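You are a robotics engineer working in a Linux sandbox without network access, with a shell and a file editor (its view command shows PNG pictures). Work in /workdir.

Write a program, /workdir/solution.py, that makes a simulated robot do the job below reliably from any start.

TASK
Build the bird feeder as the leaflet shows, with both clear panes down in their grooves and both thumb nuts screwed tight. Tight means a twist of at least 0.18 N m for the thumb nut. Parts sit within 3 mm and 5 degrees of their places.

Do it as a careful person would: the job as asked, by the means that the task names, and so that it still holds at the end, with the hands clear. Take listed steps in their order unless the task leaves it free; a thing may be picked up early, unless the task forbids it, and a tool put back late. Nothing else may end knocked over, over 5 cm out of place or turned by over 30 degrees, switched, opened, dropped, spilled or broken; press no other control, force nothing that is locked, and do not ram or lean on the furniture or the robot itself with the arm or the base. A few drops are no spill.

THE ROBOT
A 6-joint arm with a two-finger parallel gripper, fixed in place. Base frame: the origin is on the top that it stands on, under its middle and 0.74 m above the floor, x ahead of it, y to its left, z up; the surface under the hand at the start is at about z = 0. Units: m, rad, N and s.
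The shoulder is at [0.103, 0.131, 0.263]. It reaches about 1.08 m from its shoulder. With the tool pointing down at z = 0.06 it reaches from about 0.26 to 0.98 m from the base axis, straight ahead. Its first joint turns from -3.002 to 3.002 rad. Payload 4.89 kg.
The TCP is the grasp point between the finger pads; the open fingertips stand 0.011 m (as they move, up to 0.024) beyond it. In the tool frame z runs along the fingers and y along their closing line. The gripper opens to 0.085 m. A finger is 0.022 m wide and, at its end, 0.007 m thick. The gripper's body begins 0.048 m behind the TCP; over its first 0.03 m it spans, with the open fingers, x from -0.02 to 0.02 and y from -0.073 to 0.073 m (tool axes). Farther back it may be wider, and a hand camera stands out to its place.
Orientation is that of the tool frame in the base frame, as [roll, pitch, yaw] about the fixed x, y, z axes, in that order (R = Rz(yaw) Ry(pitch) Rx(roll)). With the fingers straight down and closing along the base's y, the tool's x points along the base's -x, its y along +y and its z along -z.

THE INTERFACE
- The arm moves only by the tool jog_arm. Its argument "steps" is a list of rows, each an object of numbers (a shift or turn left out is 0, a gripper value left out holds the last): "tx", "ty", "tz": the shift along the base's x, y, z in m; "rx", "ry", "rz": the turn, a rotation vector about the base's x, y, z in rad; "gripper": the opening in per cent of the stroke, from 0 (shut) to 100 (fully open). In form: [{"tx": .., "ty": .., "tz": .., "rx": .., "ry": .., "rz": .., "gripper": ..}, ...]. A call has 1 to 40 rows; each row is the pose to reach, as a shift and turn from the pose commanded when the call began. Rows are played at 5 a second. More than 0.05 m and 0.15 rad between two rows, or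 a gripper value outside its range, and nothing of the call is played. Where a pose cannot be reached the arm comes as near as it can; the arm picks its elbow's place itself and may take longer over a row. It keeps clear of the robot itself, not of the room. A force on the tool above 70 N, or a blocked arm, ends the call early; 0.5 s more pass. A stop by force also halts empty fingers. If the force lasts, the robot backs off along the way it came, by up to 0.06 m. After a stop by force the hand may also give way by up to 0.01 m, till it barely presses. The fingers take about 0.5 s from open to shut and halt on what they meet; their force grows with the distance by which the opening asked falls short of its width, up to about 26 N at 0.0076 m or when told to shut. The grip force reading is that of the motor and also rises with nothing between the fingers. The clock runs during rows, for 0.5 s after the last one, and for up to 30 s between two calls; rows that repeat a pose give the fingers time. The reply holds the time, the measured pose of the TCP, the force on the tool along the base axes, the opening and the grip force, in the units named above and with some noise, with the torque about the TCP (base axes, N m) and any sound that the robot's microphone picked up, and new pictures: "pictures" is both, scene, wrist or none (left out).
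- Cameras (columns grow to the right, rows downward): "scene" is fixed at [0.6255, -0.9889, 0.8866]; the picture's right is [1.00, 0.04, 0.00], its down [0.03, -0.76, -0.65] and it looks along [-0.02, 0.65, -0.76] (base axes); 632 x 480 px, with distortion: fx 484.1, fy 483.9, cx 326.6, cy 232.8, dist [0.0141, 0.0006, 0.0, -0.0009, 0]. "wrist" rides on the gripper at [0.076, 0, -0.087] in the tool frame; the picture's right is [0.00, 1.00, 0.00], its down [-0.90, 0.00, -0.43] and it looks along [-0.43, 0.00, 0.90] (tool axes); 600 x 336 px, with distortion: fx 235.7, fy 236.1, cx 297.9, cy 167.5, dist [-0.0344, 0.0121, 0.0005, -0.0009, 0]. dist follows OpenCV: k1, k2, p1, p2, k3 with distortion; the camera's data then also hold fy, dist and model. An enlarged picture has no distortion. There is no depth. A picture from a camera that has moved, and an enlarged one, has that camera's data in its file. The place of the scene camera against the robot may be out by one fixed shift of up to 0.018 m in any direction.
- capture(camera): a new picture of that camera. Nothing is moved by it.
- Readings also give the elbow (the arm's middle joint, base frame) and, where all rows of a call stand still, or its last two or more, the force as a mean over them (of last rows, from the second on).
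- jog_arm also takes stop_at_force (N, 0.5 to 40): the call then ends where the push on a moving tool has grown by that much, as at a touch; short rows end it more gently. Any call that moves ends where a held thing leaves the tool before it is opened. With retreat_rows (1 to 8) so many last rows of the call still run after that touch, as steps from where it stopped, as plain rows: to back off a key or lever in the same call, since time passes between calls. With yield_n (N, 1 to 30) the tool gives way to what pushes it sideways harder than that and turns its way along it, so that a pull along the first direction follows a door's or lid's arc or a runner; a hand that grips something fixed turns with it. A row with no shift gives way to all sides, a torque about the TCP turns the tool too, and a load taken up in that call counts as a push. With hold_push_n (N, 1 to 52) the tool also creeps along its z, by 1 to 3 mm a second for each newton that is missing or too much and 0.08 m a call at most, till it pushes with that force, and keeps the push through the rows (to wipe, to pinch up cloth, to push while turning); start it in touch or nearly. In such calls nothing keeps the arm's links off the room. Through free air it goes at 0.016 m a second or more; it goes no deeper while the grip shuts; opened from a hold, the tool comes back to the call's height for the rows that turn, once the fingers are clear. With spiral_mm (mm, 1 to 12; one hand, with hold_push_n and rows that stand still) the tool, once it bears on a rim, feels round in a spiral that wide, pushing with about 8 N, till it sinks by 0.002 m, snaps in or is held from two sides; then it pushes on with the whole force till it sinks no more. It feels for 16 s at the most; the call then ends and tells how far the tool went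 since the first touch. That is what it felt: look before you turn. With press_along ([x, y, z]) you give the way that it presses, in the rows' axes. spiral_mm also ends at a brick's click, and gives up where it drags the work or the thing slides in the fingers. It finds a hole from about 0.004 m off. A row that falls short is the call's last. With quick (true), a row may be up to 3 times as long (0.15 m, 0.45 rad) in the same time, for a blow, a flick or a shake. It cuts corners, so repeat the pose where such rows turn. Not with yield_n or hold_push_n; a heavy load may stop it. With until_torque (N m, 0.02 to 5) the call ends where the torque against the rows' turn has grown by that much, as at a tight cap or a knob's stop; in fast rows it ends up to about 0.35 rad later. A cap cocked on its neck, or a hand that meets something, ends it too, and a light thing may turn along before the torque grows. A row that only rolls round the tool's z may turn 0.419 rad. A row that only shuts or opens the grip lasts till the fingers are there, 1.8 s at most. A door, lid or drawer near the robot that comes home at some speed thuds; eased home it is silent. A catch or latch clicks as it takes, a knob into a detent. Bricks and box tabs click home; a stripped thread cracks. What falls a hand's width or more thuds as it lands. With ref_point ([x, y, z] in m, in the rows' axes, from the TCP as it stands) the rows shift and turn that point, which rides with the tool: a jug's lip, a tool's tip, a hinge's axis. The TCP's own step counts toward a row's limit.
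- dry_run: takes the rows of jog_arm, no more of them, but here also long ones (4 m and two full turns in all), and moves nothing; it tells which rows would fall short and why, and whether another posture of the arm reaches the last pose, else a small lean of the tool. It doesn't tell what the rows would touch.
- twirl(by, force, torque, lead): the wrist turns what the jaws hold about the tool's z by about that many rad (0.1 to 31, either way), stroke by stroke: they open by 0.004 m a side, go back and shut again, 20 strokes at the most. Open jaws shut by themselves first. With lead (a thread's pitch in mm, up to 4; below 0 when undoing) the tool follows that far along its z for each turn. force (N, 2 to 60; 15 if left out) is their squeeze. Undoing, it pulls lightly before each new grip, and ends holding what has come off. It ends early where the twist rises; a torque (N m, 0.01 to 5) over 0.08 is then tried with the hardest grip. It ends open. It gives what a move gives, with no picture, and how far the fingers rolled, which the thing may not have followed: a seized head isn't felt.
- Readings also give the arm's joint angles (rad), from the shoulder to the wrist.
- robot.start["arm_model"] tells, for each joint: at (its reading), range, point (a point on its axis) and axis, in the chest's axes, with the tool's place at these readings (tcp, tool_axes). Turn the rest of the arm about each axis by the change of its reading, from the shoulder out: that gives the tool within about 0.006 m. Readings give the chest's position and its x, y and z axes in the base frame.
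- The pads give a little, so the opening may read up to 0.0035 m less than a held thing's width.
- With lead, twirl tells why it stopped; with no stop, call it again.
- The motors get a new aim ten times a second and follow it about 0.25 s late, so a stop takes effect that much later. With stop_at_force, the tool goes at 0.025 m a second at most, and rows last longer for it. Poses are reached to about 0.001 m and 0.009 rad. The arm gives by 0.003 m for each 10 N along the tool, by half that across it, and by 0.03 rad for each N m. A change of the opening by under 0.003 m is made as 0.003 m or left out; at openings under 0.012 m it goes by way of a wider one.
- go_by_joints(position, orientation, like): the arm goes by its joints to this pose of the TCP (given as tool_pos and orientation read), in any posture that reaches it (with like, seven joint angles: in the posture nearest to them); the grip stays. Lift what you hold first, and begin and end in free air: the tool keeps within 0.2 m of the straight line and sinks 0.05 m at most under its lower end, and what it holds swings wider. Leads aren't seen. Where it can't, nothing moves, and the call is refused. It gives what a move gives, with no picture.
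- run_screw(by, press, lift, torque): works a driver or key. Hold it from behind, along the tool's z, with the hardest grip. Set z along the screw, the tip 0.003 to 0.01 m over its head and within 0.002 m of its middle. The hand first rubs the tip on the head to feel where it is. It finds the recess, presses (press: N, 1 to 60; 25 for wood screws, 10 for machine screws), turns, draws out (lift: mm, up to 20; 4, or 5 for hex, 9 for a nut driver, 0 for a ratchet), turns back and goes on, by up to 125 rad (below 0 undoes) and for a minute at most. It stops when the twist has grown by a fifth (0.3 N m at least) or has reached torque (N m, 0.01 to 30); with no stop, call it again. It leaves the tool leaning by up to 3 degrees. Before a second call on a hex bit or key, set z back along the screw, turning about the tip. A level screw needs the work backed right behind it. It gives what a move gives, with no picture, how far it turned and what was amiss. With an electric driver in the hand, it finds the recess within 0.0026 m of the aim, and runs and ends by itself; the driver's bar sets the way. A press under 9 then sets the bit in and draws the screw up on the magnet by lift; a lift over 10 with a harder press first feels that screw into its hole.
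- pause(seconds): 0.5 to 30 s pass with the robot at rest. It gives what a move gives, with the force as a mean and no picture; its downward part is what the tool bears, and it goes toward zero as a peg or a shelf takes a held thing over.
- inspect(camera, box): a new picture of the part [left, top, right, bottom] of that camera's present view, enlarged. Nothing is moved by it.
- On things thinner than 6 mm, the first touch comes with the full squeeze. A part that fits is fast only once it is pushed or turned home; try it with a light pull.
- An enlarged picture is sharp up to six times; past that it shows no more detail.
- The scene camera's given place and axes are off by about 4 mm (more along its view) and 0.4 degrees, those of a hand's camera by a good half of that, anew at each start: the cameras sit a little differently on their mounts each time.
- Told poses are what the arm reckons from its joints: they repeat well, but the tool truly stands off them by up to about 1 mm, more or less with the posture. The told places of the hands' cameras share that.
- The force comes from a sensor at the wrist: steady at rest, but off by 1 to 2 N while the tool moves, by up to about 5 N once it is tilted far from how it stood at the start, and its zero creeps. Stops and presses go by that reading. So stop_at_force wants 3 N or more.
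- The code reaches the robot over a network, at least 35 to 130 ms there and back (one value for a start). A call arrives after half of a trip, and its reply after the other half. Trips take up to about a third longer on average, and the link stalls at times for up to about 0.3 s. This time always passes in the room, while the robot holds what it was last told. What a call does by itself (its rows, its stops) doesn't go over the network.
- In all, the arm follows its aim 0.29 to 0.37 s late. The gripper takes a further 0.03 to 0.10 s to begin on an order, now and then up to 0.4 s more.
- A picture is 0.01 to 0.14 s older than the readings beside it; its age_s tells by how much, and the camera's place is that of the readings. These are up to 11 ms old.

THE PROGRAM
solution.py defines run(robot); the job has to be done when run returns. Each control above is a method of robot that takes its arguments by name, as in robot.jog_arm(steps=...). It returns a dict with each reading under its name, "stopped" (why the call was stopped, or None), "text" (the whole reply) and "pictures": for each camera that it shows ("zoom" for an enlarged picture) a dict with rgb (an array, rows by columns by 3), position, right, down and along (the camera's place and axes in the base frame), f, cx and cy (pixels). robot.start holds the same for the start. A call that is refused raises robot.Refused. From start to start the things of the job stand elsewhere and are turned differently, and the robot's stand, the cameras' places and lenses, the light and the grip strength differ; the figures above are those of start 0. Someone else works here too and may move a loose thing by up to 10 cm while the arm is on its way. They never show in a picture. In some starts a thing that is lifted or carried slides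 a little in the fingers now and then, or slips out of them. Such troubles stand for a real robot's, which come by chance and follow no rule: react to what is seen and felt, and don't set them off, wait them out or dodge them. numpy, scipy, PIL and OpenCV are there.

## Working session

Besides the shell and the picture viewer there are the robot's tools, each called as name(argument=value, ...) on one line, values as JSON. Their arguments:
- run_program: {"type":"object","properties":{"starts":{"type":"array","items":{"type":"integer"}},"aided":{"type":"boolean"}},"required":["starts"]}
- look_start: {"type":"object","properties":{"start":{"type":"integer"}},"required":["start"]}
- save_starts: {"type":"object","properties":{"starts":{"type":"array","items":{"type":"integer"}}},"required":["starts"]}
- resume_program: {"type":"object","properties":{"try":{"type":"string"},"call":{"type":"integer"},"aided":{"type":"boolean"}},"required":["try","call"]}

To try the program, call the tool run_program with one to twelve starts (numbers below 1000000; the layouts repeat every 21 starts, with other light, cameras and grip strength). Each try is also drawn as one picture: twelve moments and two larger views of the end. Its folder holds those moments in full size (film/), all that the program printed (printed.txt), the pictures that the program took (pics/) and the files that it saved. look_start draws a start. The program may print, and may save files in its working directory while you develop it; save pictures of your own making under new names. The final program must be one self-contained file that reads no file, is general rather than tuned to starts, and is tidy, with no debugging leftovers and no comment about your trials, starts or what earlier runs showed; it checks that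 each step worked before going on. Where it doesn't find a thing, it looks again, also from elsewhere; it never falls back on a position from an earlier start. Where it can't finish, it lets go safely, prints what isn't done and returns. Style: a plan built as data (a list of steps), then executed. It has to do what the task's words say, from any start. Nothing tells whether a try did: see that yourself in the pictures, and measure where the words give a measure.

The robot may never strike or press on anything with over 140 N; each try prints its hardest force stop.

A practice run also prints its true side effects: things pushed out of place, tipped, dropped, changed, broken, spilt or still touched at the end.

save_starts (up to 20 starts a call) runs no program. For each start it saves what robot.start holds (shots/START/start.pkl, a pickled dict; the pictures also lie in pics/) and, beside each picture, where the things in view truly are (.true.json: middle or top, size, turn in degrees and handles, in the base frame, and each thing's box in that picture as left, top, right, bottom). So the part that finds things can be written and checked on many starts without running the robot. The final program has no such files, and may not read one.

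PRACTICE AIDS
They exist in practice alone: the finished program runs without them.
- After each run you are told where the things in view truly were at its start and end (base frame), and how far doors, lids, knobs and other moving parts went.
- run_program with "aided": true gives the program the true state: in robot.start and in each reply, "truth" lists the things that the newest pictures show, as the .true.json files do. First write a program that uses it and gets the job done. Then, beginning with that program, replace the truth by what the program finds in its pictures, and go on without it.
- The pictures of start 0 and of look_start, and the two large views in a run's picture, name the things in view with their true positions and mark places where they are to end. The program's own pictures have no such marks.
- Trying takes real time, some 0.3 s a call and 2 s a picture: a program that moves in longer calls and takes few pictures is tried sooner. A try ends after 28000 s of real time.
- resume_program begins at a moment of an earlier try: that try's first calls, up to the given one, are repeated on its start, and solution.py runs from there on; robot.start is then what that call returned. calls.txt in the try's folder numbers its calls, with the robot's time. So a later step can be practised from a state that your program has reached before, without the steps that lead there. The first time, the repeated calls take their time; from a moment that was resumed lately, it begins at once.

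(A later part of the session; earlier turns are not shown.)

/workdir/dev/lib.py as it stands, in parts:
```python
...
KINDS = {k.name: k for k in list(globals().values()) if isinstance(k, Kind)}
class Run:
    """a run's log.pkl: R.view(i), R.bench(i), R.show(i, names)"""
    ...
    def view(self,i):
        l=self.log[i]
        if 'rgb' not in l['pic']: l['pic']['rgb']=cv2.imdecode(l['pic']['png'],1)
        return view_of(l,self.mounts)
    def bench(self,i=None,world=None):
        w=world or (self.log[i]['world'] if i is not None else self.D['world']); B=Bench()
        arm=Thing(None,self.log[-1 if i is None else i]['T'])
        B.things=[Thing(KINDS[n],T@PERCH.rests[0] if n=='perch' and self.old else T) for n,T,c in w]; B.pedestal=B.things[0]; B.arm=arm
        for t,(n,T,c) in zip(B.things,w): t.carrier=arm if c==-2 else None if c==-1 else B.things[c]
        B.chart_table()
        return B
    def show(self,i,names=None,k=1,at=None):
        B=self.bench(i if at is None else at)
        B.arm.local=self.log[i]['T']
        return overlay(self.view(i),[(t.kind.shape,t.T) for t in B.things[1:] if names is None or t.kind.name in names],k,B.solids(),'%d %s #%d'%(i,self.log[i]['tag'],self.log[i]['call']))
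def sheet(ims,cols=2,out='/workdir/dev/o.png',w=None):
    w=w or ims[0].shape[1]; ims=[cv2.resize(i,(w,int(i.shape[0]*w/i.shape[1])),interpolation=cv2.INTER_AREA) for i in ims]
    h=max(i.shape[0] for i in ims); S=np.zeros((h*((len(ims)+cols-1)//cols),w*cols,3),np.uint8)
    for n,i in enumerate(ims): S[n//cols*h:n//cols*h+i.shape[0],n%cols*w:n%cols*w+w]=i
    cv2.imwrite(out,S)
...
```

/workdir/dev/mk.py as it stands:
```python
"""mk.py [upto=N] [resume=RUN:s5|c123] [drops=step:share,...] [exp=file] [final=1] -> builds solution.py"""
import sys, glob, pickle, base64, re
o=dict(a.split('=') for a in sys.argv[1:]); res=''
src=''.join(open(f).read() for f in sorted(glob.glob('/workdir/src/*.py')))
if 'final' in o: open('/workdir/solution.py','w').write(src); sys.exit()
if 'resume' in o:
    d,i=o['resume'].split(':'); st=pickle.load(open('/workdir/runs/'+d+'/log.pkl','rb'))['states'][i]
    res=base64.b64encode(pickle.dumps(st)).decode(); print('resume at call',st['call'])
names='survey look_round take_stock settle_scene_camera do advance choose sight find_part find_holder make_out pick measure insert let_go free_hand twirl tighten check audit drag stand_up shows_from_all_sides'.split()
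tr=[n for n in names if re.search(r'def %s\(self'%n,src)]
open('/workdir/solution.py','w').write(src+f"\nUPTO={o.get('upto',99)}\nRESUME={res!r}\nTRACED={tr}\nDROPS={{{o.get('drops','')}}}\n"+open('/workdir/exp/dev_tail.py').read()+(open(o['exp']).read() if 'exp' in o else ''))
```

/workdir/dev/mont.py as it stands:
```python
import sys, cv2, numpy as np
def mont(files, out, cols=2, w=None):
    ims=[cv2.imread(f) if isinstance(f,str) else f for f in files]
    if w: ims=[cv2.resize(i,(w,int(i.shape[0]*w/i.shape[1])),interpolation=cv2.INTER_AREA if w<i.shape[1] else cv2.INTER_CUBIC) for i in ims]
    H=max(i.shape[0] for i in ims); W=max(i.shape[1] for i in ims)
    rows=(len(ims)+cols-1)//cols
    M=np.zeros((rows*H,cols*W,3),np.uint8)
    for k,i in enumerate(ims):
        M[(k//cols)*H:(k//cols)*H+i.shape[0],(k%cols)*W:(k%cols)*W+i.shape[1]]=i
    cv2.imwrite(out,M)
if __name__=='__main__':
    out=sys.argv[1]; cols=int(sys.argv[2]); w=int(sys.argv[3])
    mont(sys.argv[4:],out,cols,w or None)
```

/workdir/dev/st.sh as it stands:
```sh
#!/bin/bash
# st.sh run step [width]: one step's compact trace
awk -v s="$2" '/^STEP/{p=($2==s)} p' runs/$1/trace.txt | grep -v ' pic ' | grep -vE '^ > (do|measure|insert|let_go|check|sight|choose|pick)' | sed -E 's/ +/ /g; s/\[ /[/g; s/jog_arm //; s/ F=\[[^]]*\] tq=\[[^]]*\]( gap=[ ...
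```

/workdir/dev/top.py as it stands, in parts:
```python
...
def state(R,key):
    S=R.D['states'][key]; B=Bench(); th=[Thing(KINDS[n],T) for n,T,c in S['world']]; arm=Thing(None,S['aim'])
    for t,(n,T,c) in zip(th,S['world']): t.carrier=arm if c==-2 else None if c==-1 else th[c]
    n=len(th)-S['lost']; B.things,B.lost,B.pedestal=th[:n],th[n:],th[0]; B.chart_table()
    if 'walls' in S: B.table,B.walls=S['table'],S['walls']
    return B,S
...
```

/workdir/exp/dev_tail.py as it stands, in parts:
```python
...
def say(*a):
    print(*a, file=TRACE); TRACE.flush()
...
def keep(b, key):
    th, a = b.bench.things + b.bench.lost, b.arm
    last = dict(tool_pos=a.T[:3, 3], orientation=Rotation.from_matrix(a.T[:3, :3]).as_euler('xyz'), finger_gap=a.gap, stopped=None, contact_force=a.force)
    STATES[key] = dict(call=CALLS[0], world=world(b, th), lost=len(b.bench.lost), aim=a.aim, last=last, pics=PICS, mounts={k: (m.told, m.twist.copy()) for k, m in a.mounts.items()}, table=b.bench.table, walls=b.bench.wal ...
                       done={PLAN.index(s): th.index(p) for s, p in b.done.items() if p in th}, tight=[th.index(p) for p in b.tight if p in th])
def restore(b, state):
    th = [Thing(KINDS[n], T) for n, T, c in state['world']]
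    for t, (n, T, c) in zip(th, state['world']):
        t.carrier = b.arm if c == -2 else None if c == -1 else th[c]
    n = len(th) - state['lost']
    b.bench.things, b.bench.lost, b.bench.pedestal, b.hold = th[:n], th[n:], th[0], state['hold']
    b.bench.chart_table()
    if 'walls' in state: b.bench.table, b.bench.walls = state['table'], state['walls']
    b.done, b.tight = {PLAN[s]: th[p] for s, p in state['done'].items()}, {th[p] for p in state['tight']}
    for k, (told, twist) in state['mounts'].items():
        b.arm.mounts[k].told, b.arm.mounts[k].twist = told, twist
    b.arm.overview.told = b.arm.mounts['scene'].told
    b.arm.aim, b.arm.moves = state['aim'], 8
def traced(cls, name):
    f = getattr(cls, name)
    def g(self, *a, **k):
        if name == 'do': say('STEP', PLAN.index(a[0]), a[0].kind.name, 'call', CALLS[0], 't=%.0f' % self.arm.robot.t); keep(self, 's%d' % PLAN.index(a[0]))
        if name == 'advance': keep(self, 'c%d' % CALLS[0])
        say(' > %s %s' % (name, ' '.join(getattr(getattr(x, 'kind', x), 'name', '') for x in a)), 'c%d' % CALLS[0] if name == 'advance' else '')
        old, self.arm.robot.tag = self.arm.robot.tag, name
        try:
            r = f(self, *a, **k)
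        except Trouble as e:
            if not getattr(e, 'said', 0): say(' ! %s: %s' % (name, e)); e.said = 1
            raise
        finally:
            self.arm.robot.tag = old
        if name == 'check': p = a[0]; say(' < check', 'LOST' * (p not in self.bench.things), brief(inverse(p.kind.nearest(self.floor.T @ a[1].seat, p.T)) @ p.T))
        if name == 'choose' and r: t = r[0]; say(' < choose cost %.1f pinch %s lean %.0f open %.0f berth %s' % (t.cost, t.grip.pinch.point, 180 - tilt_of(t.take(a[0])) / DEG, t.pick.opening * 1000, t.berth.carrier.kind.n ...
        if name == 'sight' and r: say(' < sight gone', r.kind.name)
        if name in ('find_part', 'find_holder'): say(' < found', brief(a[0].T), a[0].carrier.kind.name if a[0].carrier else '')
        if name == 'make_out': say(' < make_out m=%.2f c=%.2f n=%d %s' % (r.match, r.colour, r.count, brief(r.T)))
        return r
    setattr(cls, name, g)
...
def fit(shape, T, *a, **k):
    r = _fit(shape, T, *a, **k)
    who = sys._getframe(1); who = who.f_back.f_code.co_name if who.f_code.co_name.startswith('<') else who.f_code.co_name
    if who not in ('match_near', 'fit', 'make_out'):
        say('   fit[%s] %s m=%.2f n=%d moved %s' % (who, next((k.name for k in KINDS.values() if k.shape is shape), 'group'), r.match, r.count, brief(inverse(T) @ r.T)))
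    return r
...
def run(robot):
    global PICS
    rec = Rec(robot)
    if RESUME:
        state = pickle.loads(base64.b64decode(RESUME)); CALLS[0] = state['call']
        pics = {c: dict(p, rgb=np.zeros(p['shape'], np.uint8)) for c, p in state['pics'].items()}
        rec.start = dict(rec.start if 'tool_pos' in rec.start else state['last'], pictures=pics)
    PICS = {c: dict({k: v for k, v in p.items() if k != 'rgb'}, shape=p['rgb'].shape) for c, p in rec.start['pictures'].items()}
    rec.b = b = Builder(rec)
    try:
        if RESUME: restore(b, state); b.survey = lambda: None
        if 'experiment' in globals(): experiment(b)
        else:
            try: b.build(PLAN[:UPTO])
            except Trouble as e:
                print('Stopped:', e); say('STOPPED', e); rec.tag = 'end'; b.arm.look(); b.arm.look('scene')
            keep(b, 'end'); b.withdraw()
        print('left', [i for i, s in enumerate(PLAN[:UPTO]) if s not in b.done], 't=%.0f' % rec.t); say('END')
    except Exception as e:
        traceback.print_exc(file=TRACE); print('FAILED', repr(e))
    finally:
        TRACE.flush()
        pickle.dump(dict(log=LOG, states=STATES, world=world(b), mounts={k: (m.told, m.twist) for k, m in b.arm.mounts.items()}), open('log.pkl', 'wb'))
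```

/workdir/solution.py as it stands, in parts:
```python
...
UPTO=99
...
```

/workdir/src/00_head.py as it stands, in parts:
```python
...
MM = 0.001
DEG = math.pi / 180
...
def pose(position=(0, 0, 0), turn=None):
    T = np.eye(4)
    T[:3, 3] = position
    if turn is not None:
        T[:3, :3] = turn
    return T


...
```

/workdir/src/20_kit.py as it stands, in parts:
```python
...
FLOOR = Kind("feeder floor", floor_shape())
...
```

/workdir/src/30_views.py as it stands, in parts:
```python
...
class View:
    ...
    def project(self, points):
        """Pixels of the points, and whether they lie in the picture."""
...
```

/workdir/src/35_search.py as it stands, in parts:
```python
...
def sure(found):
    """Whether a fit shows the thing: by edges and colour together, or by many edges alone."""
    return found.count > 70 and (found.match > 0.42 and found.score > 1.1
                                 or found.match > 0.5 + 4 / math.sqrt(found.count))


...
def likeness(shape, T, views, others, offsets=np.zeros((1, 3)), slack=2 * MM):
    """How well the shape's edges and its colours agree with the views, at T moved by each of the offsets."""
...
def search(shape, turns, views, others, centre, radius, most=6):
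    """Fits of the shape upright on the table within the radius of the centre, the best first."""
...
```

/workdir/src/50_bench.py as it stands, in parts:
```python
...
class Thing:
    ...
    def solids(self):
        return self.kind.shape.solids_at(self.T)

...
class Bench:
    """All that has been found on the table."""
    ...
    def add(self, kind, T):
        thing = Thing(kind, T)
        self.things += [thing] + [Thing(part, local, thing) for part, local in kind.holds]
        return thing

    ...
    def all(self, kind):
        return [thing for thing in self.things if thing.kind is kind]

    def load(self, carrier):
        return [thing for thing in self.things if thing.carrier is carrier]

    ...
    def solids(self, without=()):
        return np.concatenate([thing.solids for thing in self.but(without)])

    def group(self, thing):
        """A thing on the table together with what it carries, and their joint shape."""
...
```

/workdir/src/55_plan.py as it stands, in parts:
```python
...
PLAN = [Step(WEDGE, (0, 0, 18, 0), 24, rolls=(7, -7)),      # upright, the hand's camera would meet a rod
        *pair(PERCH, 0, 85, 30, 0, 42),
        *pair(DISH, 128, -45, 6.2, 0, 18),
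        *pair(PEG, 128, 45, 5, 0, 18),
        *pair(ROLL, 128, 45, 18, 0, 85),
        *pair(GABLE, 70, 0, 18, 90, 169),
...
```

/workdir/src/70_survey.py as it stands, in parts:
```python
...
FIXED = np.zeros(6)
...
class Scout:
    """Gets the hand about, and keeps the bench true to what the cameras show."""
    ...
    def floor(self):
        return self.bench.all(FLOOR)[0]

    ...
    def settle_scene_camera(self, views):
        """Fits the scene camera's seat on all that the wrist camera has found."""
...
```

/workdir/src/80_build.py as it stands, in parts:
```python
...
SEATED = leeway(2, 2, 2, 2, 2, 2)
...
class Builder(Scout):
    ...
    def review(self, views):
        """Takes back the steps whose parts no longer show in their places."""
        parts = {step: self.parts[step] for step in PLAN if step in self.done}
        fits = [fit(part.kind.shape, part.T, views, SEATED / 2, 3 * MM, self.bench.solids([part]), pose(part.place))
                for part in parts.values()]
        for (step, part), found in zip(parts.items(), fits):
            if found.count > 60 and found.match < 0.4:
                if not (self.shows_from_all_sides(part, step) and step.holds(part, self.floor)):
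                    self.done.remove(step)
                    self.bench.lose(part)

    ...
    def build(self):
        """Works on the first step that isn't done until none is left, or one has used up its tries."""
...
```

```bash
cd /workdir; python3 - <<'E'
p='/workdir/exp/dev_tail.py'; s=open(p).read()
s=s.replace("done={PLAN.index(s): th.index(p) for s, p in b.done.items() if p in th},","done={PLAN.index(s): th.index(b.parts[s]) for s in b.done}, parts={PLAN.index(s): th.index(p) for s, p in b.parts.items() if p in th},")
s=s.replace("b.done, b.tight = {PLAN[s]: th[p] for s, p in state['done'].items()}, {th[p] for p in state['tight']}","b.done, b.tight = {PLAN[s] for s in state['done']}, {th[p] for p in state['tight']}\n    b.parts = {PLAN[s]: th[p] for s, p in state.get('parts', state['done']).items()}")
s=s.replace("        if name == 'do': say('STEP'","        if name == 'do' and PLAN.index(a[0]) >= UPTO: raise Upto\n        if name == 'do' and a[0] is not getattr(self, 'last_step', None): self.last_step = a[0]; say('STEP'")
s=s.replace("def traced(cls, name):","class Upto(Exception): pass\ndef traced(cls, name):")
s=s.replace("            try: b.build(PLAN[:UPTO])\n","            try: b.build()\n            except Upto: pass\n")
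s=s.replace("        say(' > %s %s'","        if name != 'do': say(' > %s %s'")
open(p,'w').write(s)
p='/workdir/dev/mk.py'; s=open(p).read()
s=s.replace("check audit","check audit review")
open(p,'w').write(s)
E
cat > dev/t23.py <<'E'
"""false alarms of review in the check views"""
exec(open('/workdir/dev/lib.py').read())
for name in sys.argv[1:]:
    R=Run(name); out=[]; t=time.time(); n=0
    for i,l in enumerate(R.log):
        if l['tag']=='check' and l['cam']=='wrist' and l['zoom']:
            V=[R.view(i-1),R.view(i)]; B=R.bench(i+1); F=B.all(FLOOR)[0]; n+=1
            for p in B.load(F):
                f=fit(p.kind.shape,p.T,V,SEATED/2,3*MM,B.solids([p]),pose(p.place))
                if f.count>60 and f.match<.5: out.append('%d:%s %.2f/%d'%(i,p.kind.name,f.match,f.count))
    print(name,n,'%.0fs'%(time.time()-t),out,flush=True)
E
python3 dev/t23.py 025_start{43,45,47,49,51,53} > /tmp/a.txt & python3 dev/t23.py 025_start{55,56,57,58,59,61} > /tmp/b.txt; wait; cat /tmp/a.txt /tmp/b.txt
```

```text
025_start43 18 2s []
025_start45 18 2s []
025_start47 18 2s []
025_start49 18 2s []
025_start51 18 2s []
025_start53 19 2s ['163:suet peg 0.35/112', '181:suet peg 0.43/62', '253:suet peg 0.45/68']
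025_start55 19 2s []
025_start56 18 2s []
025_start57 19 2s []
025_start58 19 2s []
025_start59 19 2s []
025_start61 19 2s []
```

```bash
cd /workdir; sed -i 's/found.count > 60 and found.match < 0.4:/found.count > 60 and found.match < 0.5:/' src/80_build.py; dev/st.sh 025_start57 13 150 | head -70; dev/st.sh 025_start49 13 150 | sed -n 8,40p
```

```text
STEP 13 roof call 325
 > advance roof roof c325
 < choose cost 2.5 pinch (35, 0, 52) lean 8 open 44 berth feeder floor
 #328 n=17 d=[335.7 -176.8 -53. ] at [839.1 -490.1 98.3] gap=44.0 g=0 
 fit[sight] roof m=0.84 n=606 moved [1.4 0. 0.1] [-0.11, 0.06, 0.04]
 sure? 0.84+1.00 at [871.5 -506.2 0.1]
 #332 n=2 d=[-1.4 0.4 0.2] at [837.7 -490.3 98. ] gap=44.0 g=0 
 #333 n=8 stop_a=6 d=[0. 0. -27.6] at [837.7 -490.1 70.3] gap=44.0 g=0 
 #334 n=2 d=[0. 0. 0.] at [837.8 -489.8 70. ] F=[-0.7 0.2 0. ] gap=28.1 g=30 
 #336 n=38 d=[-340.9 229.4 153.8] at [496.9 -260.5 224.4] F=[0.3 0. -1.3] gap=28.1 g=30 
 #337 n=2 d=[-0. -0. -8.7] at [497. -260.5 215.6] F=[-0.3 -0.2 -1. ] gap=28.1 g=30 
 fit[refit] feeder floor m=0.68 n=478 moved [-0.2 -0.2 -0.1] [-0.0, -0.01, -0.2]
 fit[measure] roof m=0.83 n=783 moved [0.5 -0.1 -1.2] [-0.03, -0.52, 0.09]
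 #341 n=2 stop_a=8 d=[-0.3 0.1 -4. ] at [496.2 -260.4 211.9] F=[-0.1 -0.1 -1. ] gap=28.1 g=30 
 #342 n=12 stop_a=5 d=[0. -0. -14.5] at [495.8 -260.3 200.2] F=[-0.7 0.5 -0.4] gap=28.1 g=30 STOP row 11 (touch)
 fit[refit] feeder floor m=0.70 n=441 moved [-0.4 0.5 0. ] [-0.0, -0.01, 0.15]
 fit[measure] roof m=0.83 n=784 moved [0.3 -0.1 0. ] [0.05, -0.35, 0.07]
 #346 n=3 d=[0. 0. 15.4] at [496.1 -260.9 215.7] F=[0. -0.4 -1.8] gap=28.1 g=30 
 fit[refit] feeder floor m=0.71 n=479 moved [0.3 -0.3 0. ] [-0.0, -0.0, -0.18]
 fit[measure] roof m=0.82 n=785 moved [0.1 -0. -0.3] [-0.01, -0.08, -0.01]
 #350 n=2 stop_a=8 d=[0.4 0.4 -3.7] at [497.5 -259.8 211.9] F=[-0.1 -0.6 -1.9] gap=28.1 g=30 
 #351 n=12 stop_a=5 d=[-0.4 -0.1 -14.5] at [496.5 -260. 200.3] F=[-0.9 -0.4 0.1] gap=28.1 g=30 STOP row 11 (touch)
 fit[refit] feeder floor m=0.67 n=439 moved [-0. 0.2 0. ] [-0.0, -0.0, 0.14]
 fit[measure] roof m=0.82 n=783 moved [0.4 -0. -0.1] [-0.06, -0.34, 0.0]
 #355 n=3 d=[0. 0. 15.5] at [496.4 -259.7 216. ] F=[0.1 -0.2 -2.2] gap=28.1 g=30 
 fit[refit] feeder floor m=0.69 n=474 moved [0.2 -0.4 -0. ] [-0.0, -0.01, -0.32]
 fit[measure] roof m=0.81 n=783 moved [0. 0.1 -0.2] [-0.01, -0.01, -0.03]
 #359 n=2 stop_a=8 d=[-0. -0.4 -4. ] at [496.6 -260.6 212. ] F=[0.2 -0.4 -1.3] gap=28.1 g=30 
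 #360 n=12 stop_a=5 d=[-0.1 0.1 -14.5] at [495.9 -260.2 200.5] F=[-0.2 -0.3 -1.2] gap=28.1 g=30 STOP row 11 (touch)
 fit[refit] feeder floor m=0.68 n=445 moved [0.1 0.2 -0.1] [-0.0, -0.02, 0.33]
 fit[measure] roof m=0.81 n=788 moved [0.8 -0.1 -0.3] [-0.01, -0.73, 0.01]
 #364 n=3 d=[0. 0. 15.1] at [496.1 -260.4 216.3] F=[-0.3 0.2 -1.5] gap=28.1 g=30 
 fit[refit] feeder floor m=0.71 n=486 moved [-0.4 0.2 0. ] [-0.0, -0.01, 0.1]
 fit[measure] roof m=0.82 n=789 moved [-0.1 0.1 0. ] [0.01, 0.12, -0.04]
 #368 n=2 stop_a=8 d=[0.2 0.3 -4.1] at [495.9 -260.5 211.5] F=[0. -0.3 -1.8] gap=28.1 g=30 
 #369 n=24 stop_a=6 d=[0.1 0.2 -52.7] at [496.2 -259.8 200.1] F=[-1.1 0. -0.4] gap=28.1 g=30 STOP row 11 (touch)
 #370 n=12 stop_a=6 d=[-0. -0.2 -6. ] at [496.2 -259.6 200. ] F=[-0.3 -0.1 -1.1] gap=28.1 g=30 STOP row 4 (touch)
 fit[refit] feeder floor m=0.68 n=450 moved [0.2 -0.1 -0. ] [-0.0, -0.01, -0.3]
 fit[measure] roof m=0.81 n=792 moved [0.6 0. -0.4] [0.03, -0.62, 0.02]
 #374 n=2 hold_p=12,spiral=3 d=[0. 0. 0.] at [495.1 -259. 160.2] F=[0.1 -0.1 0. ] gap=28.1 g=30 STOP the tool went since the first touch: [-0.001, 0.0
 #375 n=2 d=[0. 0. 0.] at [495.2 -259. 160.1] gap=44.3 g=0 
 #376 n=4 d=[0. 0. 33.1] at [494.8 -258.8 193.1] gap=44.3 g=0 
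 fit[refit] feeder floor m=0.82 n=405 moved [-0.2 0.1 0.1] [0.01, -0.07, 0.2]
 fit[judge] roof m=0.82 n=1054 moved [-0.3 0.2 0.3] [-0.2, -0.03, -0.24]
 < check [-0.3 0.2 0.3] [-0.2, -0.03, -0.24]
 #331 n=8 stop_a=6 d=[0. 0. -27.5] at [828.4 -535.7 70.2] gap=44.0 g=0 
 #332 n=2 d=[0. 0. 0.] at [828.4 -535.7 70.4] F=[-0.5 1. 3.1] gap=28.0 g=36 
 #334 n=36 d=[-310.1 210. 146. ] at [518. -325.5 215.9] F=[0.5 -0.7 -0.8] gap=28.0 g=36 
 fit[refit] feeder floor m=0.00 n=0 moved [0. 0. 0.] [0.0, 0.0, 0.0]
 fit[measure] roof m=0.87 n=767 moved [-0.3 0.2 0.9] [0.06, 0.03, 0.09]
 #338 n=2 stop_a=8 d=[0.1 -0.2 -4.3] at [518. -325.6 211.4] F=[-0.5 0. -0.8] gap=28.0 g=36 
 #339 n=12 stop_a=5 d=[0.1 -0. -14.5] at [518. -325.8 197.4] F=[0.9 0.1 -1.1] gap=28.0 g=36 
 fit[refit] feeder floor m=0.00 n=0 moved [0. 0. 0.] [0.0, 0.0, 0.0]
 fit[measure] roof m=0.88 n=764 moved [-0. -0. -0.1] [-0.15, -0.07, -0.05]
 #343 n=3 d=[0. 0. 18.5] at [518.1 -325.8 215.6] F=[-0.3 -1.3 -0.9] gap=28.0 g=36 
 fit[refit] feeder floor m=0.00 n=0 moved [0. 0. 0.] [0.0, 0.0, 0.0]
 fit[measure] roof m=0.87 n=760 moved [-0.1 0. 0.1] [0.17, 0.0, 0.11]
 #347 n=2 stop_a=8 d=[0.2 -0.1 -4.1] at [518.8 -325.7 211.4] F=[0. 0.2 -1.3] gap=28.0 g=36 
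 #348 n=12 stop_a=5 d=[-0. -0. -14.5] at [518.7 -325.8 197.2] F=[-0.4 0.4 -0.7] gap=28.0 g=36 
 #349 n=16 stop_a=6 d=[-0. -0. -38.3] at [518.9 -325.9 179.3] F=[0.1 0.4 -0.2] gap=28.0 g=36 STOP row 8 (touch)
 #350 n=12 stop_a=6 d=[-0.3 0. -6. ] at [518.7 -325.9 174. ] F=[0.3 -0.9 -0.8] gap=28.0 g=36 
 fit[refit] feeder floor m=0.89 n=44 moved [-1.2 -0.4 0. ] [0.0, -0.0, -0.17]
 fit[measure] roof m=0.92 n=769 moved [-0.7 -0.2 -0.3] [-0.0, 0.2, -0.12]
 #354 n=14 hold_p=10 d=[0. 0. 0.] at [518.6 -326.3 161.2] F=[-1.5 1.4 9.5] gap=28.0 g=36 
 #355 n=2 d=[0. 0. 0.] at [518.6 -326.2 161.2] gap=44.4 g=0 
 #356 n=4 d=[0. 0. 32.8] at [518.4 -325.9 190.1] gap=44.4 g=0 
 fit[refit] feeder floor m=0.90 n=186 moved [0.6 0.1 -0.1] [0.02, -0.0, 0.12]
 fit[judge] roof m=0.90 n=1045 moved [0.8 0.1 0.3] [0.06, 0.05, -0.36]
 < check [0.8 0.1 0.3] [0.06, 0.05, -0.36]
```

```bash
cd /workdir; dev/st.sh 025_start53 17 170 | grep -v "best_of" | grep -vE "^ #[0-9]+ n=[0-9]+ d=.* gap=85" | head -90
```

```text
STEP 17 thumb nut call 597
 > advance thumb nut thumb nut c597
 < choose cost 0.0 pinch (0, 0, 11) lean 0 open 43 berth feeder floor
 #600 n=13 d=[-27.1 -208.1 -169.8] at [600.5 -516.7 53.9] gap=43.6 g=0 
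 fit[sight] thumb nut m=0.83 n=226 moved [0.2 0.3 -0.5] [0.01, 0.0, 0.0]
 sure? 0.83+0.96 at [600.4 -516.3 -0.5]
 #604 n=2 d=[0.1 0.3 -0.4] at [600.5 -516.7 54.1] gap=43.6 g=0 
 #605 n=8 stop_a=6 d=[0. 0. -24.2] at [600.4 -516.2 29.7] gap=43.6 g=0 
 #606 n=2 d=[0. 0. 0.] at [600.4 -516.2 29.9] F=[-0.2 0.4 0.6] gap=26.8 g=37 
 #608 n=37 d=[-73.5 305. 183.5] at [550.5 -432.7 88.9] F=[0.3 -0.7 0.3] gap=0.0 g=28 STOP row 12: the held thing left the tool
 #609 n=2 d=[0. 0. 0.] at [550.5 -432.7 89. ] gap=36.0 g=0 
 ! advance: the thumb nut left the fingers
 > advance thumb nut thumb nut c609
 > find_part thumb nut 
 > make_out thumb nut 
 < make_out m=0.69 c=0.61 n=1098 [581.6 -425.2 15.2] [-20.81, -173.87, 1.38]
 sure? 0.69+0.61 at [581.6 -425.2 15.2]
 sure? 0.69+0.61 at [581.6 -425.2 15.2]
 < found [580.9 -425.2 15.2] [5.72, -179.9, 0.0] 
 > audit 
 fit[refit] feeder floor m=0.72 n=1252 moved [-0.5 -0.1 -0.1] [-0.03, 0.05, -0.04]
 fit[audit] seed wedge m=0.00 n=0 moved [0. 0. 0.] [0.0, 0.0, 0.0]
 fit[audit] perch m=0.95 n=224 moved [-0.1 0.1 -0.2] [-0.29, -0.14, 0.0]
 fit[audit] perch m=0.87 n=240 moved [-0.4 0.5 0.1] [-0.1, 0.06, -0.0]
 fit[audit] water dish m=0.82 n=288 moved [-0.3 -0.3 0.2] [0.17, 0.0, 0.0]
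 fit[audit] water dish m=0.73 n=286 moved [1.1 0. -0. ] [0.04, -0.01, -0.0]
 fit[audit] suet peg m=0.45 n=196 moved [0.3 -0.4 0.2] [0.25, 0.26, -0.0]
 fit[audit] suet peg m=0.74 n=188 moved [0. 0.2 0.2] [-0.3, 0.04, -0.0]
 fit[audit] suet roll m=0.85 n=484 moved [0.1 0.4 0.4] [-0.1, -0.04, 0.0]
 fit[audit] suet roll m=0.90 n=472 moved [0.8 1.1 0.6] [0.25, -0.46, 0.0]
 fit[audit] gable m=0.00 n=0 moved [0. 0. 0.] [0.0, 0.0, 0.0]
 fit[audit] gable m=0.00 n=0 moved [0. 0. 0.] [0.0, 0.0, 0.0]
 fit[audit] pane m=0.00 n=0 moved [0. 0. 0.] [0.0, 0.0, 0.0]
 fit[audit] pane m=0.00 n=0 moved [0. 0. 0.] [0.0, 0.0, 0.0]
 fit[audit] roof m=0.89 n=1560 moved [0.8 0.8 0.3] [-0.03, -0.02, 0.17]
 fit[audit] washer m=0.94 n=172 moved [-0.1 0.8 1.4] [0.12, 0.23, -0.0]
 fit[audit] washer m=0.92 n=326 moved [0.6 0.6 0.9] [0.04, 0.1, -0.0]
 fit[audit] thumb nut m=0.85 n=460 moved [-0.1 0.7 0.9] [-0.51, 0.28, 0.0]
 > shows_from_all_sides suet peg suet peg 
 fit[refit] feeder floor m=0.72 n=1301 moved [0.5 0.2 -0.5] [0.07, 0.08, -0.03]
 fit[judge] suet peg m=0.43 n=336 moved [0.3 -0.5 0.2] [-0.84, -0.17, -0.0]
 > advance thumb nut thumb nut c647
 < choose cost 2.1 pinch (0, 0, 11) lean 0 open 43 berth table
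 #650 n=26 d=[-114.7 -245.6 -166.5] at [577.3 -430.1 54.5] gap=42.8 g=0 
 fit[sight] thumb nut m=0.59 n=322 moved [0.1 0.7 -0.2] [0.0, -0.01, -0.0]
 sure? 0.59+0.91 at [580.7 -424.6 15.4]
 #654 n=2 d=[-0.2 0.7 0.2] at [576.9 -429.1 54.5] gap=42.8 g=0 
 #655 n=9 stop_a=6 d=[0. 0. -29.] at [576.8 -429.2 25.3] gap=42.8 g=0 
 #656 n=2 d=[0. 0. 0.] at [576.7 -429.2 25.4] F=[0. -0.1 0.6] gap=26.4 g=37 
 #658 n=38 d=[-250.3 134.9 13.8] at [326.6 -294. 39.3] F=[-0.3 -0.7 0.2] gap=26.4 g=37 
 fit[measure] thumb nut m=0.61 n=260 moved [2.1 -0. -3.4] [0.01, -0.88, 0.0]
 #661 n=3 stop_a=8 d=[0.5 -2. -7.4] at [326.7 -296.7 32.1] F=[0.3 -0.5 -0.2] gap=26.4 g=37 
 #662 n=11 stop_a=6 d=[0. 0.1 -15. ] at [326.8 -296.5 26.1] F=[-0.4 -0.6 1.2] gap=26.4 g=37 STOP row 5 (touch)
 #663 n=12 stop_a=6 d=[0.2 0.3 -6. ] at [327. -296.5 26. ] F=[0.2 -0.7 1. ] gap=26.4 g=37 STOP row 5 (touch)
 #664 n=2 d=[0. 0. 0.] at [326.9 -296.5 26. ] gap=43.6 g=0 
 #665 n=5 d=[0. 0. 37.6] at [326.5 -296. 63.8] gap=43.6 g=0 
 > advance thumb nut thumb nut c665
 < choose cost 6.2 pinch (0, 0, 11) lean 60 open 43 berth table
 #668 n=18 d=[1.2 -19.3 -7.8] at [328.6 -315.5 55.4] gap=43.6 g=0 
 fit[sight] thumb nut m=0.52 n=294 moved [-1.3 -1.4 0.1] [0.01, -0.0, -0.0]
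 sure? 0.52+0.80 at [329. -303.9 19.2]
 #672 n=2 d=[0.7 -3.6 0.1] at [328.8 -318.7 55.7] gap=43.6 g=0 
 #673 n=9 stop_a=6 d=[0. -0.1 -31.8] at [328.8 -318.8 24. ] gap=43.6 g=0 
 #674 n=2 d=[0. 0. 0.] at [328.7 -318.9 24.1] F=[-1.3 -2. 3. ] gap=26.8 g=37 
 #676 n=18 d=[-0.9 31.4 18.8] at [327.9 -287.8 43.5] F=[0. 0.1 -1.4] gap=26.8 g=36 
 fit[measure] thumb nut m=0.62 n=248 moved [1.1 -0.1 1. ] [-0.03, -3.1, -0.0]
 #679 n=2 stop_a=8 d=[0.1 0.3 -3. ] at [328.4 -286.9 40.2] F=[0.5 0.2 -0.9] gap=26.8 g=38 
 #680 n=11 stop_a=6 d=[-0. -0.1 -15. ] at [328.4 -286.7 32. ] F=[0.7 0.6 -0.8] gap=26.8 g=37 STOP row 8 (touch)
 #681 n=12 stop_a=6 d=[-0.3 -0.7 -6. ] at [328.3 -286.9 32.3] F=[0.4 0. -0.2] gap=26.8 g=37 STOP row 5 (touch)
 #682 n=2 d=[0. 0. 0.] at [328.3 -286.9 32.2] gap=43.6 g=0 
 #683 n=5 d=[0. 0. 43.6] at [327.8 -287.1 75.7] gap=43.6 g=0 
 > advance thumb nut thumb nut c683
 < choose cost 4.5 pinch (0, 0, 11) lean 60 open 43 berth feeder floor
 #686 n=21 d=[0.1 -32.4 -9.8] at [328.2 -320.1 65.4] gap=43.6 g=0 
 fit[sight] thumb nut m=0.87 n=276 moved [0.1 -1.6 1.7] [0.09, 0.04, 0.0]
 sure? 0.87+0.78 at [334.6 -295.6 15.8]
 > advance thumb nut thumb nut c689
 < choose cost 4.6 pinch (0, 0, 11) lean 45 open 43 berth feeder floor
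 #692 n=12 d=[6.4 -0.5 3.4] at [334.5 -320.5 69.3] gap=43.6 g=0 
 fit[sight] thumb nut m=0.65 n=278 moved [0.2 0.6 0.7] [3.42, 0.02, 0.01]
 sure? 0.65+0.84 at [335.2 -294.3 15.6]
 #696 n=2 d=[-0.9 1.4 -0.3] at [333.6 -319.4 69.1] gap=43.6 g=0 
 #697 n=11 stop_a=6 d=[0. 0. -39.8] at [333.5 -319. 29.7] gap=43.6 g=0 
 #698 n=2 d=[0. 0. 0.] at [333.5 -319.1 29.7] F=[-0.4 -0.8 6.4] gap=26.8 g=36 
 #700 n=32 d=[183.7 117.2 178.3] at [517.3 -201.9 207.2] F=[3.1 -0.9 -0.4] gap=26.8 g=37 
 fit[refit] feeder floor m=0.73 n=81 moved [-1. 0.3 -0.1] [0.01, -0.01, -0.37]
 fit[measure] thumb nut m=0.71 n=307 moved [1.2 0.1 -0. ] [-0.3, 1.73, 0.0]
 #704 n=3 stop_a=8 d=[-2.2 3. -4.2] at [515.6 -199.2 203.9] F=[2.8 -0.4 -0.1] gap=26.8 g=37 
 #705 n=13 stop_a=6 d=[-0.1 0.1 -16.3] at [515. -198.3 192.3] F=[2.6 0. 0.5] gap=26.4 g=37 STOP row 10 (touch)
 #706 n=10 stop_a=6 d=[0.1 -0.4 -5.3] at [515. -198.8 189.6] F=[2.6 -0.7 0.9] gap=26.4 g=37 STOP row 10 (touch)
```

```bash
cd /workdir; cat > dev/t24.py <<'E'
"""match and colour in the shows_from_all_sides views"""
exec(open('/workdir/dev/lib.py').read())
import re
for name in sys.argv[1:]:
    R=Run(name); text=open(f'/workdir/runs/{name}/trace.txt').read()
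    for blk in text.split('> shows_from_all_sides ')[1:]:
        head=blk.split('fit[judge]')[0]; idx=[int(i) for i in re.findall(r' pic (\d+)',head)]; kind=re.search(r'fit\[judge\] (.*?) m=',blk).group(1)
        if not idx: continue
        V=[R.view(i) for i in idx]; B=R.bench(idx[-1]); B.arm.local=R.log[idx[-1]]['T']
        ax=lambda p:sum(np.linalg.norm(v.project(p.place)[0]/v.size-.5) for v in V[1::2])
        p=min(B.all(KINDS[kind]),key=ax); o=B.solids([p])
        f=fit(p.kind.shape,p.T,V,SEATED,3.5*MM,o,pose(p.place)); f.colour=likeness(p.kind.shape,f.T,V,o)[1,0]
        print(name,kind,'%.2f+%.2f n=%d'%(f.match,f.colour,f.count),sure(f),flush=True)
E
python3 dev/t24.py $(ls runs | grep -E "^02[15]")
```

```text
021_start21 pane 0.88+0.17 n=702 True
021_start21 pane 0.85+0.17 n=586 True
021_start21 thumb nut 0.93+0.88 n=736 True
021_start23 pane 0.85+0.16 n=688 True
021_start23 thumb nut 0.80+0.89 n=732 True
021_start24 pane 0.79+0.10 n=692 True
021_start25 pane 0.89+0.12 n=702 True
021_start25 pane 0.83+0.13 n=602 True
021_start29 thumb nut 0.90+0.71 n=732 True
021_start31 thumb nut 0.91+0.79 n=736 True
021_start33 suet peg 0.93+0.97 n=612 True
021_start38 thumb nut 0.86+0.58 n=736 True
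025_start43 pane 0.73+0.20 n=702 True
025_start43 pane 0.73+0.10 n=606 True
025_start45 pane 0.92+0.12 n=684 True
025_start51 pane 0.92+0.10 n=672 True
025_start53 pane 0.83+0.10 n=702 True
025_start53 suet peg 0.45+0.00 n=346 False
025_start53 thumb nut 0.42+0.66 n=734 False
025_start55 perch 0.88+1.00 n=598 True
025_start55 perch 0.96+0.99 n=604 True
025_start55 suet peg 0.94+1.00 n=600 True
025_start55 suet peg 0.89+1.00 n=612 True
025_start55 pane 0.78+0.08 n=692 True
025_start55 pane 0.82+0.12 n=622 True
025_start57 pane 0.87+0.05 n=680 True
025_start58 pane 0.84+0.15 n=692 True
025_start59 perch 0.93+1.00 n=594 True
025_start59 perch 0.95+0.99 n=564 True
025_start59 suet peg 0.81+0.96 n=612 True
025_start59 suet peg 0.91+0.96 n=612 True
025_start59 pane 0.83+0.18 n=710 True
025_start59 pane 0.80+0.18 n=584 True
025_start59 thumb nut 0.82+0.90 n=732 True
025_start61 perch 0.92+1.00 n=602 True
025_start61 perch 0.92+0.97 n=606 True
025_start61 suet peg 0.94+0.97 n=612 True
025_start61 suet peg 0.87+0.97 n=612 True
025_start61 pane 0.88+0.09 n=686 True
025_start61 pane 0.79+0.07 n=626 True
```

```bash
cd /workdir; grep -n "STEP 10" -A40 runs/025_start59/trace.txt | grep -E "pic|fit\[" | cut -c1-130 | head -12; sed -n 1,400p runs/025_start59/trace.txt | grep -E "fit\[settle_scene|fit\[find_leaf" | cut -c1-130 | tail -8
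```

```text
901-   #307 pic 130 wrist 
902-   #308 pic 131 wrist zoom
904-   fit[sight] gable m=0.93 n=392 moved [ 0.3 -0.1  0.1] [0.03, -0.12, 0.01]
905-   #309 pic 132 scene 
906- > pick gable  
915-   #317 pic 133 wrist 
916-   #318 pic 134 wrist zoom
917-   fit[refit] feeder floor m=0.79 n=974 moved [-0.1 -0.3  0.2] [-0.03, -0.02, 0.15]
918-   #319 pic 135 scene zoom
919-   fit[overlook] group m=0.56 n=35 moved [ 0.  0. -0.] [-0.0, 0.0, -0.0]
920-   fit[measure] gable m=0.49 n=612 moved [ 1.  -0.2 -0.4] [0.17, -0.63, -0.15]
921-   fit[measure] gable m=0.47 n=613 moved [ 0.1 -0.   2.6] [0.16, 0.54, 0.22]
   fit[find_leaflet] leaflet m=0.29 n=828 moved [-0.   0.1  0. ] [0.01, 0.0, 0.0]
   fit[find_leaflet] leaflet m=0.24 n=844 moved [ 0.2 -0.   0. ] [-0.01, 0.0, 0.01]
   fit[find_leaflet] leaflet m=0.28 n=806 moved [ 0.  -0.5  0. ] [0.01, 0.0, -0.43]
   fit[find_leaflet] leaflet m=0.42 n=158 moved [ 0.2 -1.3  0. ] [0.02, 0.0, 0.02]
   fit[find_leaflet] leaflet m=0.32 n=158 moved [-0.1 -0.7  0. ] [-0.01, 0.0, 1.05]
   fit[find_leaflet] leaflet m=0.57 n=160 moved [ 0.3  3.1 -0.1] [-0.01, 0.0, -0.67]
   fit[settle_scene_camera] group m=0.44 n=7500 moved [-0. -0.  0.] [0.0, -0.0, -0.0]
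   fit[settle_scene_camera] group m=0.45 n=7500 moved [-0. -0.  0.] [0.0, -0.0, -0.0]
```

```bash
cd /workdir; grep -h "fit\[settle_scene" runs/025_start{47,59}/trace.txt runs/021_start38/trace.txt| cut -c1-70; cat > /tmp/x.py <<'E'
exec(open('/workdir/dev/lib.py').read())
R=Run('025_start59'); print({k:m.twist*[1e3,1e3,1e3,1/DEG,1/DEG,1/DEG] for k,m in R.mounts.items()})
i=[i for i,l in enumerate(R.log) if l['cam']=='scene'][:6]; print(i,[R.log[k]['tag'] for k in i])
sheet([R.show(i[1],at=30,k=1.5),R.show(i[2],at=30,k=1.5),R.show(135,at=136,k=1.5),R.show(134,at=136,k=1.5)],2,w=800)
E
python3 /tmp/x.py
```

```text
   fit[settle_scene_camera] group m=0.81 n=3432 moved [-0.  0. -0.] [-
   fit[settle_scene_camera] group m=0.81 n=3432 moved [-0.  0. -0.] [-
   fit[settle_scene_camera] group m=0.81 n=7500 moved [ 0.  0. -0.] [-
   fit[settle_scene_camera] group m=0.81 n=7500 moved [ 0. -0.  0.] [0
   fit[settle_scene_camera] group m=0.61 n=3456 moved [ 0. -0.  0.] [0
   fit[settle_scene_camera] group m=0.60 n=3456 moved [-0. -0.  0.] [0
   fit[settle_scene_camera] group m=0.44 n=7500 moved [-0. -0.  0.] [0
   fit[settle_scene_camera] group m=0.45 n=7500 moved [-0. -0.  0.] [0
   fit[settle_scene_camera] group m=0.83 n=3468 moved [ 0.  0. -0.] [-
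   fit[settle_scene_camera] group m=0.83 n=3468 moved [ 0. -0. -0.] [0
   fit[settle_scene_camera] group m=0.83 n=7487 moved [-0.  0. -0.] [-
   fit[settle_scene_camera] group m=0.83 n=7487 moved [-0. -0. -0.] [0
{'wrist': array([-2.01,  1.12,  0.38,  0.13,  0.02,  0.03]), 'scene': array([35.52,  5.61, 39.03,  1.34, -1.62, -0.78])}
[0, 11, 12, 15, 18, 21] ['survey', 'survey', 'survey', 'sight', 'measure', 'measure']
```

View /workdir/dev/o.png

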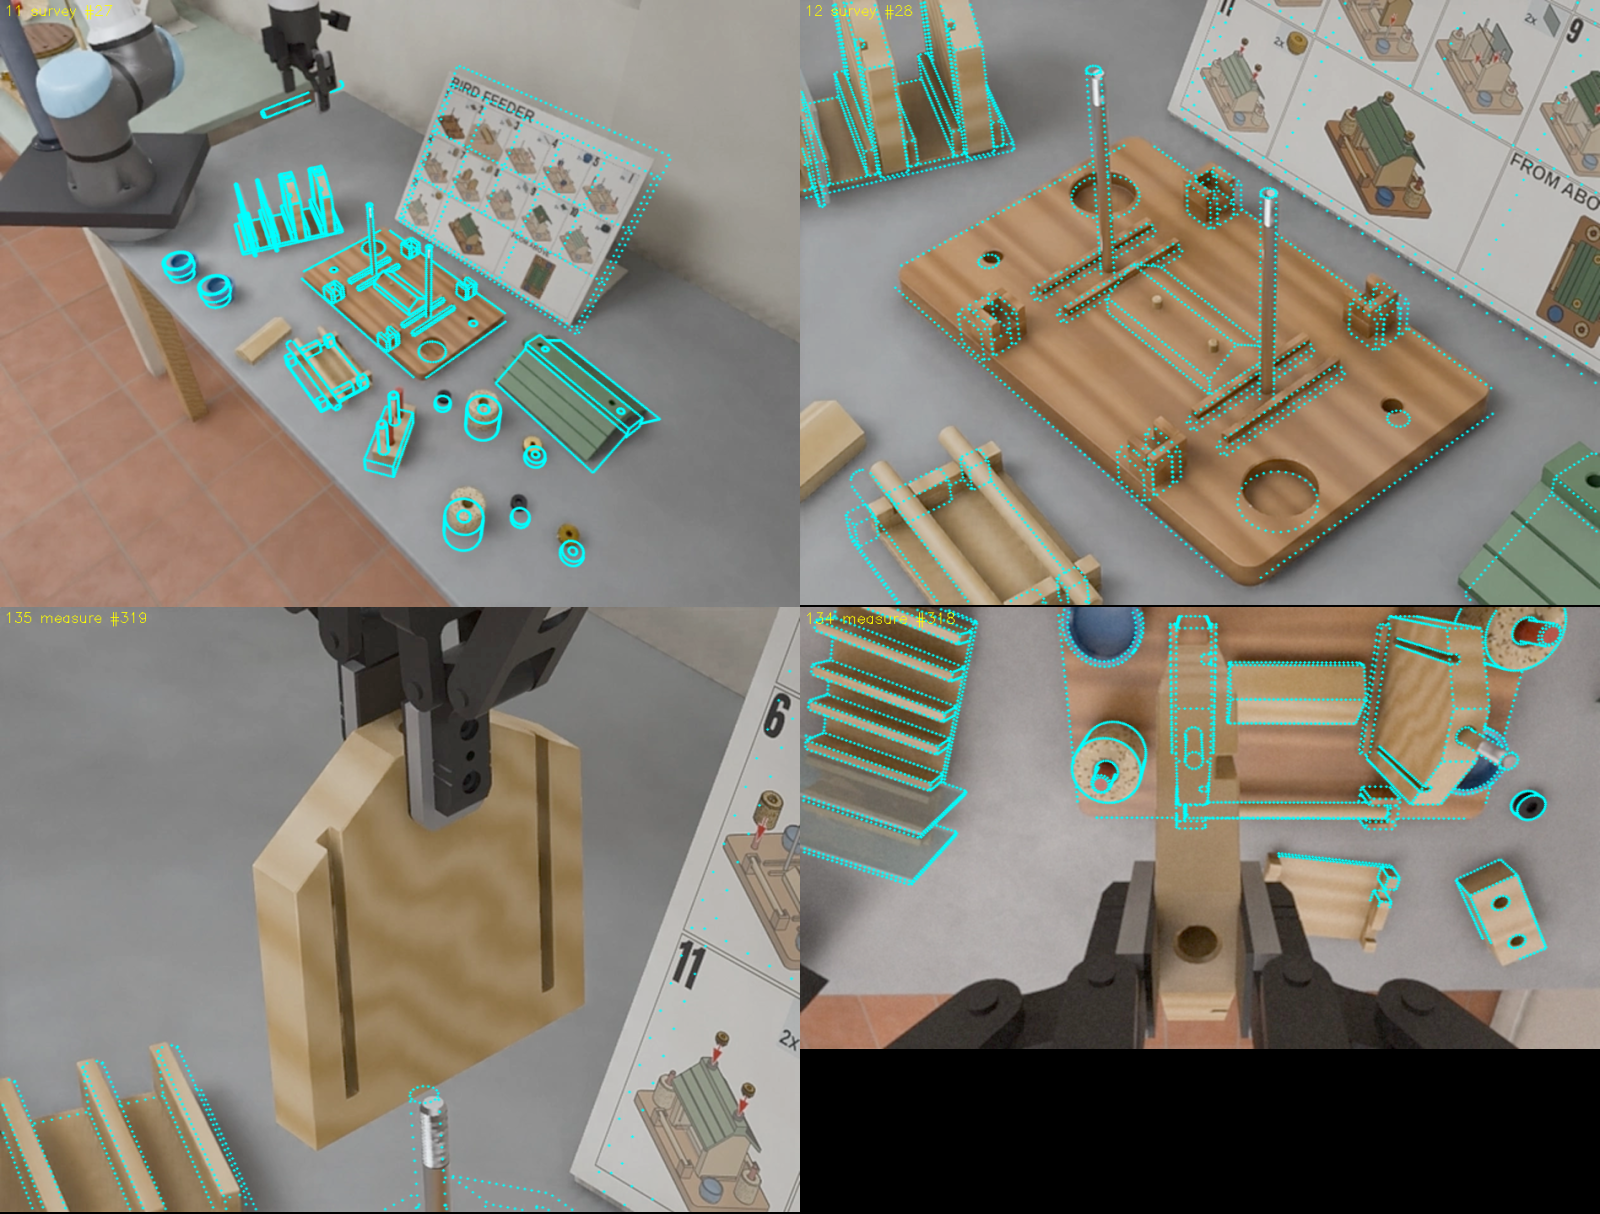

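```bash
cd /workdir; cat > dev/t25.py <<'E'
"""scene camera settling offline"""
exec(open('/workdir/dev/lib.py').read())
class A: pass
U=np.array([1e3,1e3,1e3,1/DEG,1/DEG,1/DEG])
for name in sys.argv[1:]:
    R=Run(name); i=[i for i,l in enumerate(R.log) if l['cam']=='scene' and l['tag']=='survey']; i=[i[0]]+i[-2:]
    V=[R.view(k) for k in i]; ref=R.mounts['scene'].twist.copy(); S=Scout.__new__(Scout); S.arm=A(); S.arm.mounts=R.mounts
    full=state(R,'s0')[0]; S.bench=Bench(); S.bench.add(FLOOR,full.all(FLOOR)[0].T); R.mounts['scene'].twist=np.zeros(6); t=time.time()
    m=lambda: fit(S.bench.group(S.floor)[1],S.floor.T,V,FIXED,1*MM).match
    S.settle_scene_camera(V); a=R.mounts['scene'].twist*U; ma=m(); S.bench=full; S.settle_scene_camera(V)
    print(name,'%.2f'%ma,a,'%.2f'%m(),R.mounts['scene'].twist*U,'%.0fs'%(time.time()-t),flush=True)
E
python3 dev/t25.py 025_start{59,47,43,45,49,51} > /tmp/a.txt & python3 dev/t25.py 025_start{53,55,56,57,58,61} > /tmp/b.txt; wait; cat /tmp/a.txt /tmp/b.txt
```

```text
025_start59 0.61 [ 12.77 -16.92  40.83   0.11  -0.34  -0.31] 0.58 [36.08  4.81 40.47  1.31 -1.65 -0.77] 3s
025_start47 0.81 [-5.24 -2.48  0.31  0.04  0.18 -0.09] 0.81 [-6.13 -3.67 -0.14 -0.02  0.22 -0.07] 3s
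025_start43 0.83 [ 0.4  -8.8  -4.51 -0.14  0.15 -0.02] 0.83 [ -0.47 -10.71  -5.13  -0.24   0.2    0.  ] 3s
025_start45 0.82 [-5.92 -7.16 -3.31 -0.36 -0.37 -0.14] 0.82 [-5.81 -8.93 -3.55 -0.45 -0.38 -0.11] 3s
025_start49 0.79 [ -3.78  -1.54 -12.33  -0.02  -0.04   0.17] 0.79 [ -2.75  -2.75 -12.72  -0.09  -0.09   0.19] 3s
025_start51 0.80 [-8.86 -9.27 -3.52 -0.12 -0.39  0.03] 0.80 [-9.83 -8.93 -3.27 -0.11 -0.34  0.03] 3s
025_start53 0.78 [ 1.54  6.22 -8.    0.16 -0.17 -0.09] 0.77 [ 1.46  4.02 -8.87  0.05 -0.17 -0.04] 3s
025_start55 0.83 [ 0.17 -5.57 -2.42 -0.01 -0.2  -0.29] 0.82 [ 3.12 -6.42 -1.31 -0.05 -0.32 -0.26] 3s
025_start56 0.80 [ 6.39 -7.06 -3.06  0.09  0.53 -0.06] 0.80 [ 5.35 -8.67 -4.6   0.01  0.58 -0.05] 3s
025_start57 0.81 [-9.85  6.66 -7.12  0.29  0.21 -0.68] 0.81 [-10.64   5.91  -7.07   0.25   0.25  -0.66] 3s
025_start58 0.77 [ -2.56  -0.87 -14.3   -0.14  -0.12   0.03] 0.76 [ -5.04  -0.6  -16.02  -0.13   0.    -0.01] 3s
025_start61 0.81 [-3.68 -7.34  0.4   0.62  0.23 -0.33] 0.81 [-4.79 -9.96  0.37  0.52  0.27 -0.36] 3s
```

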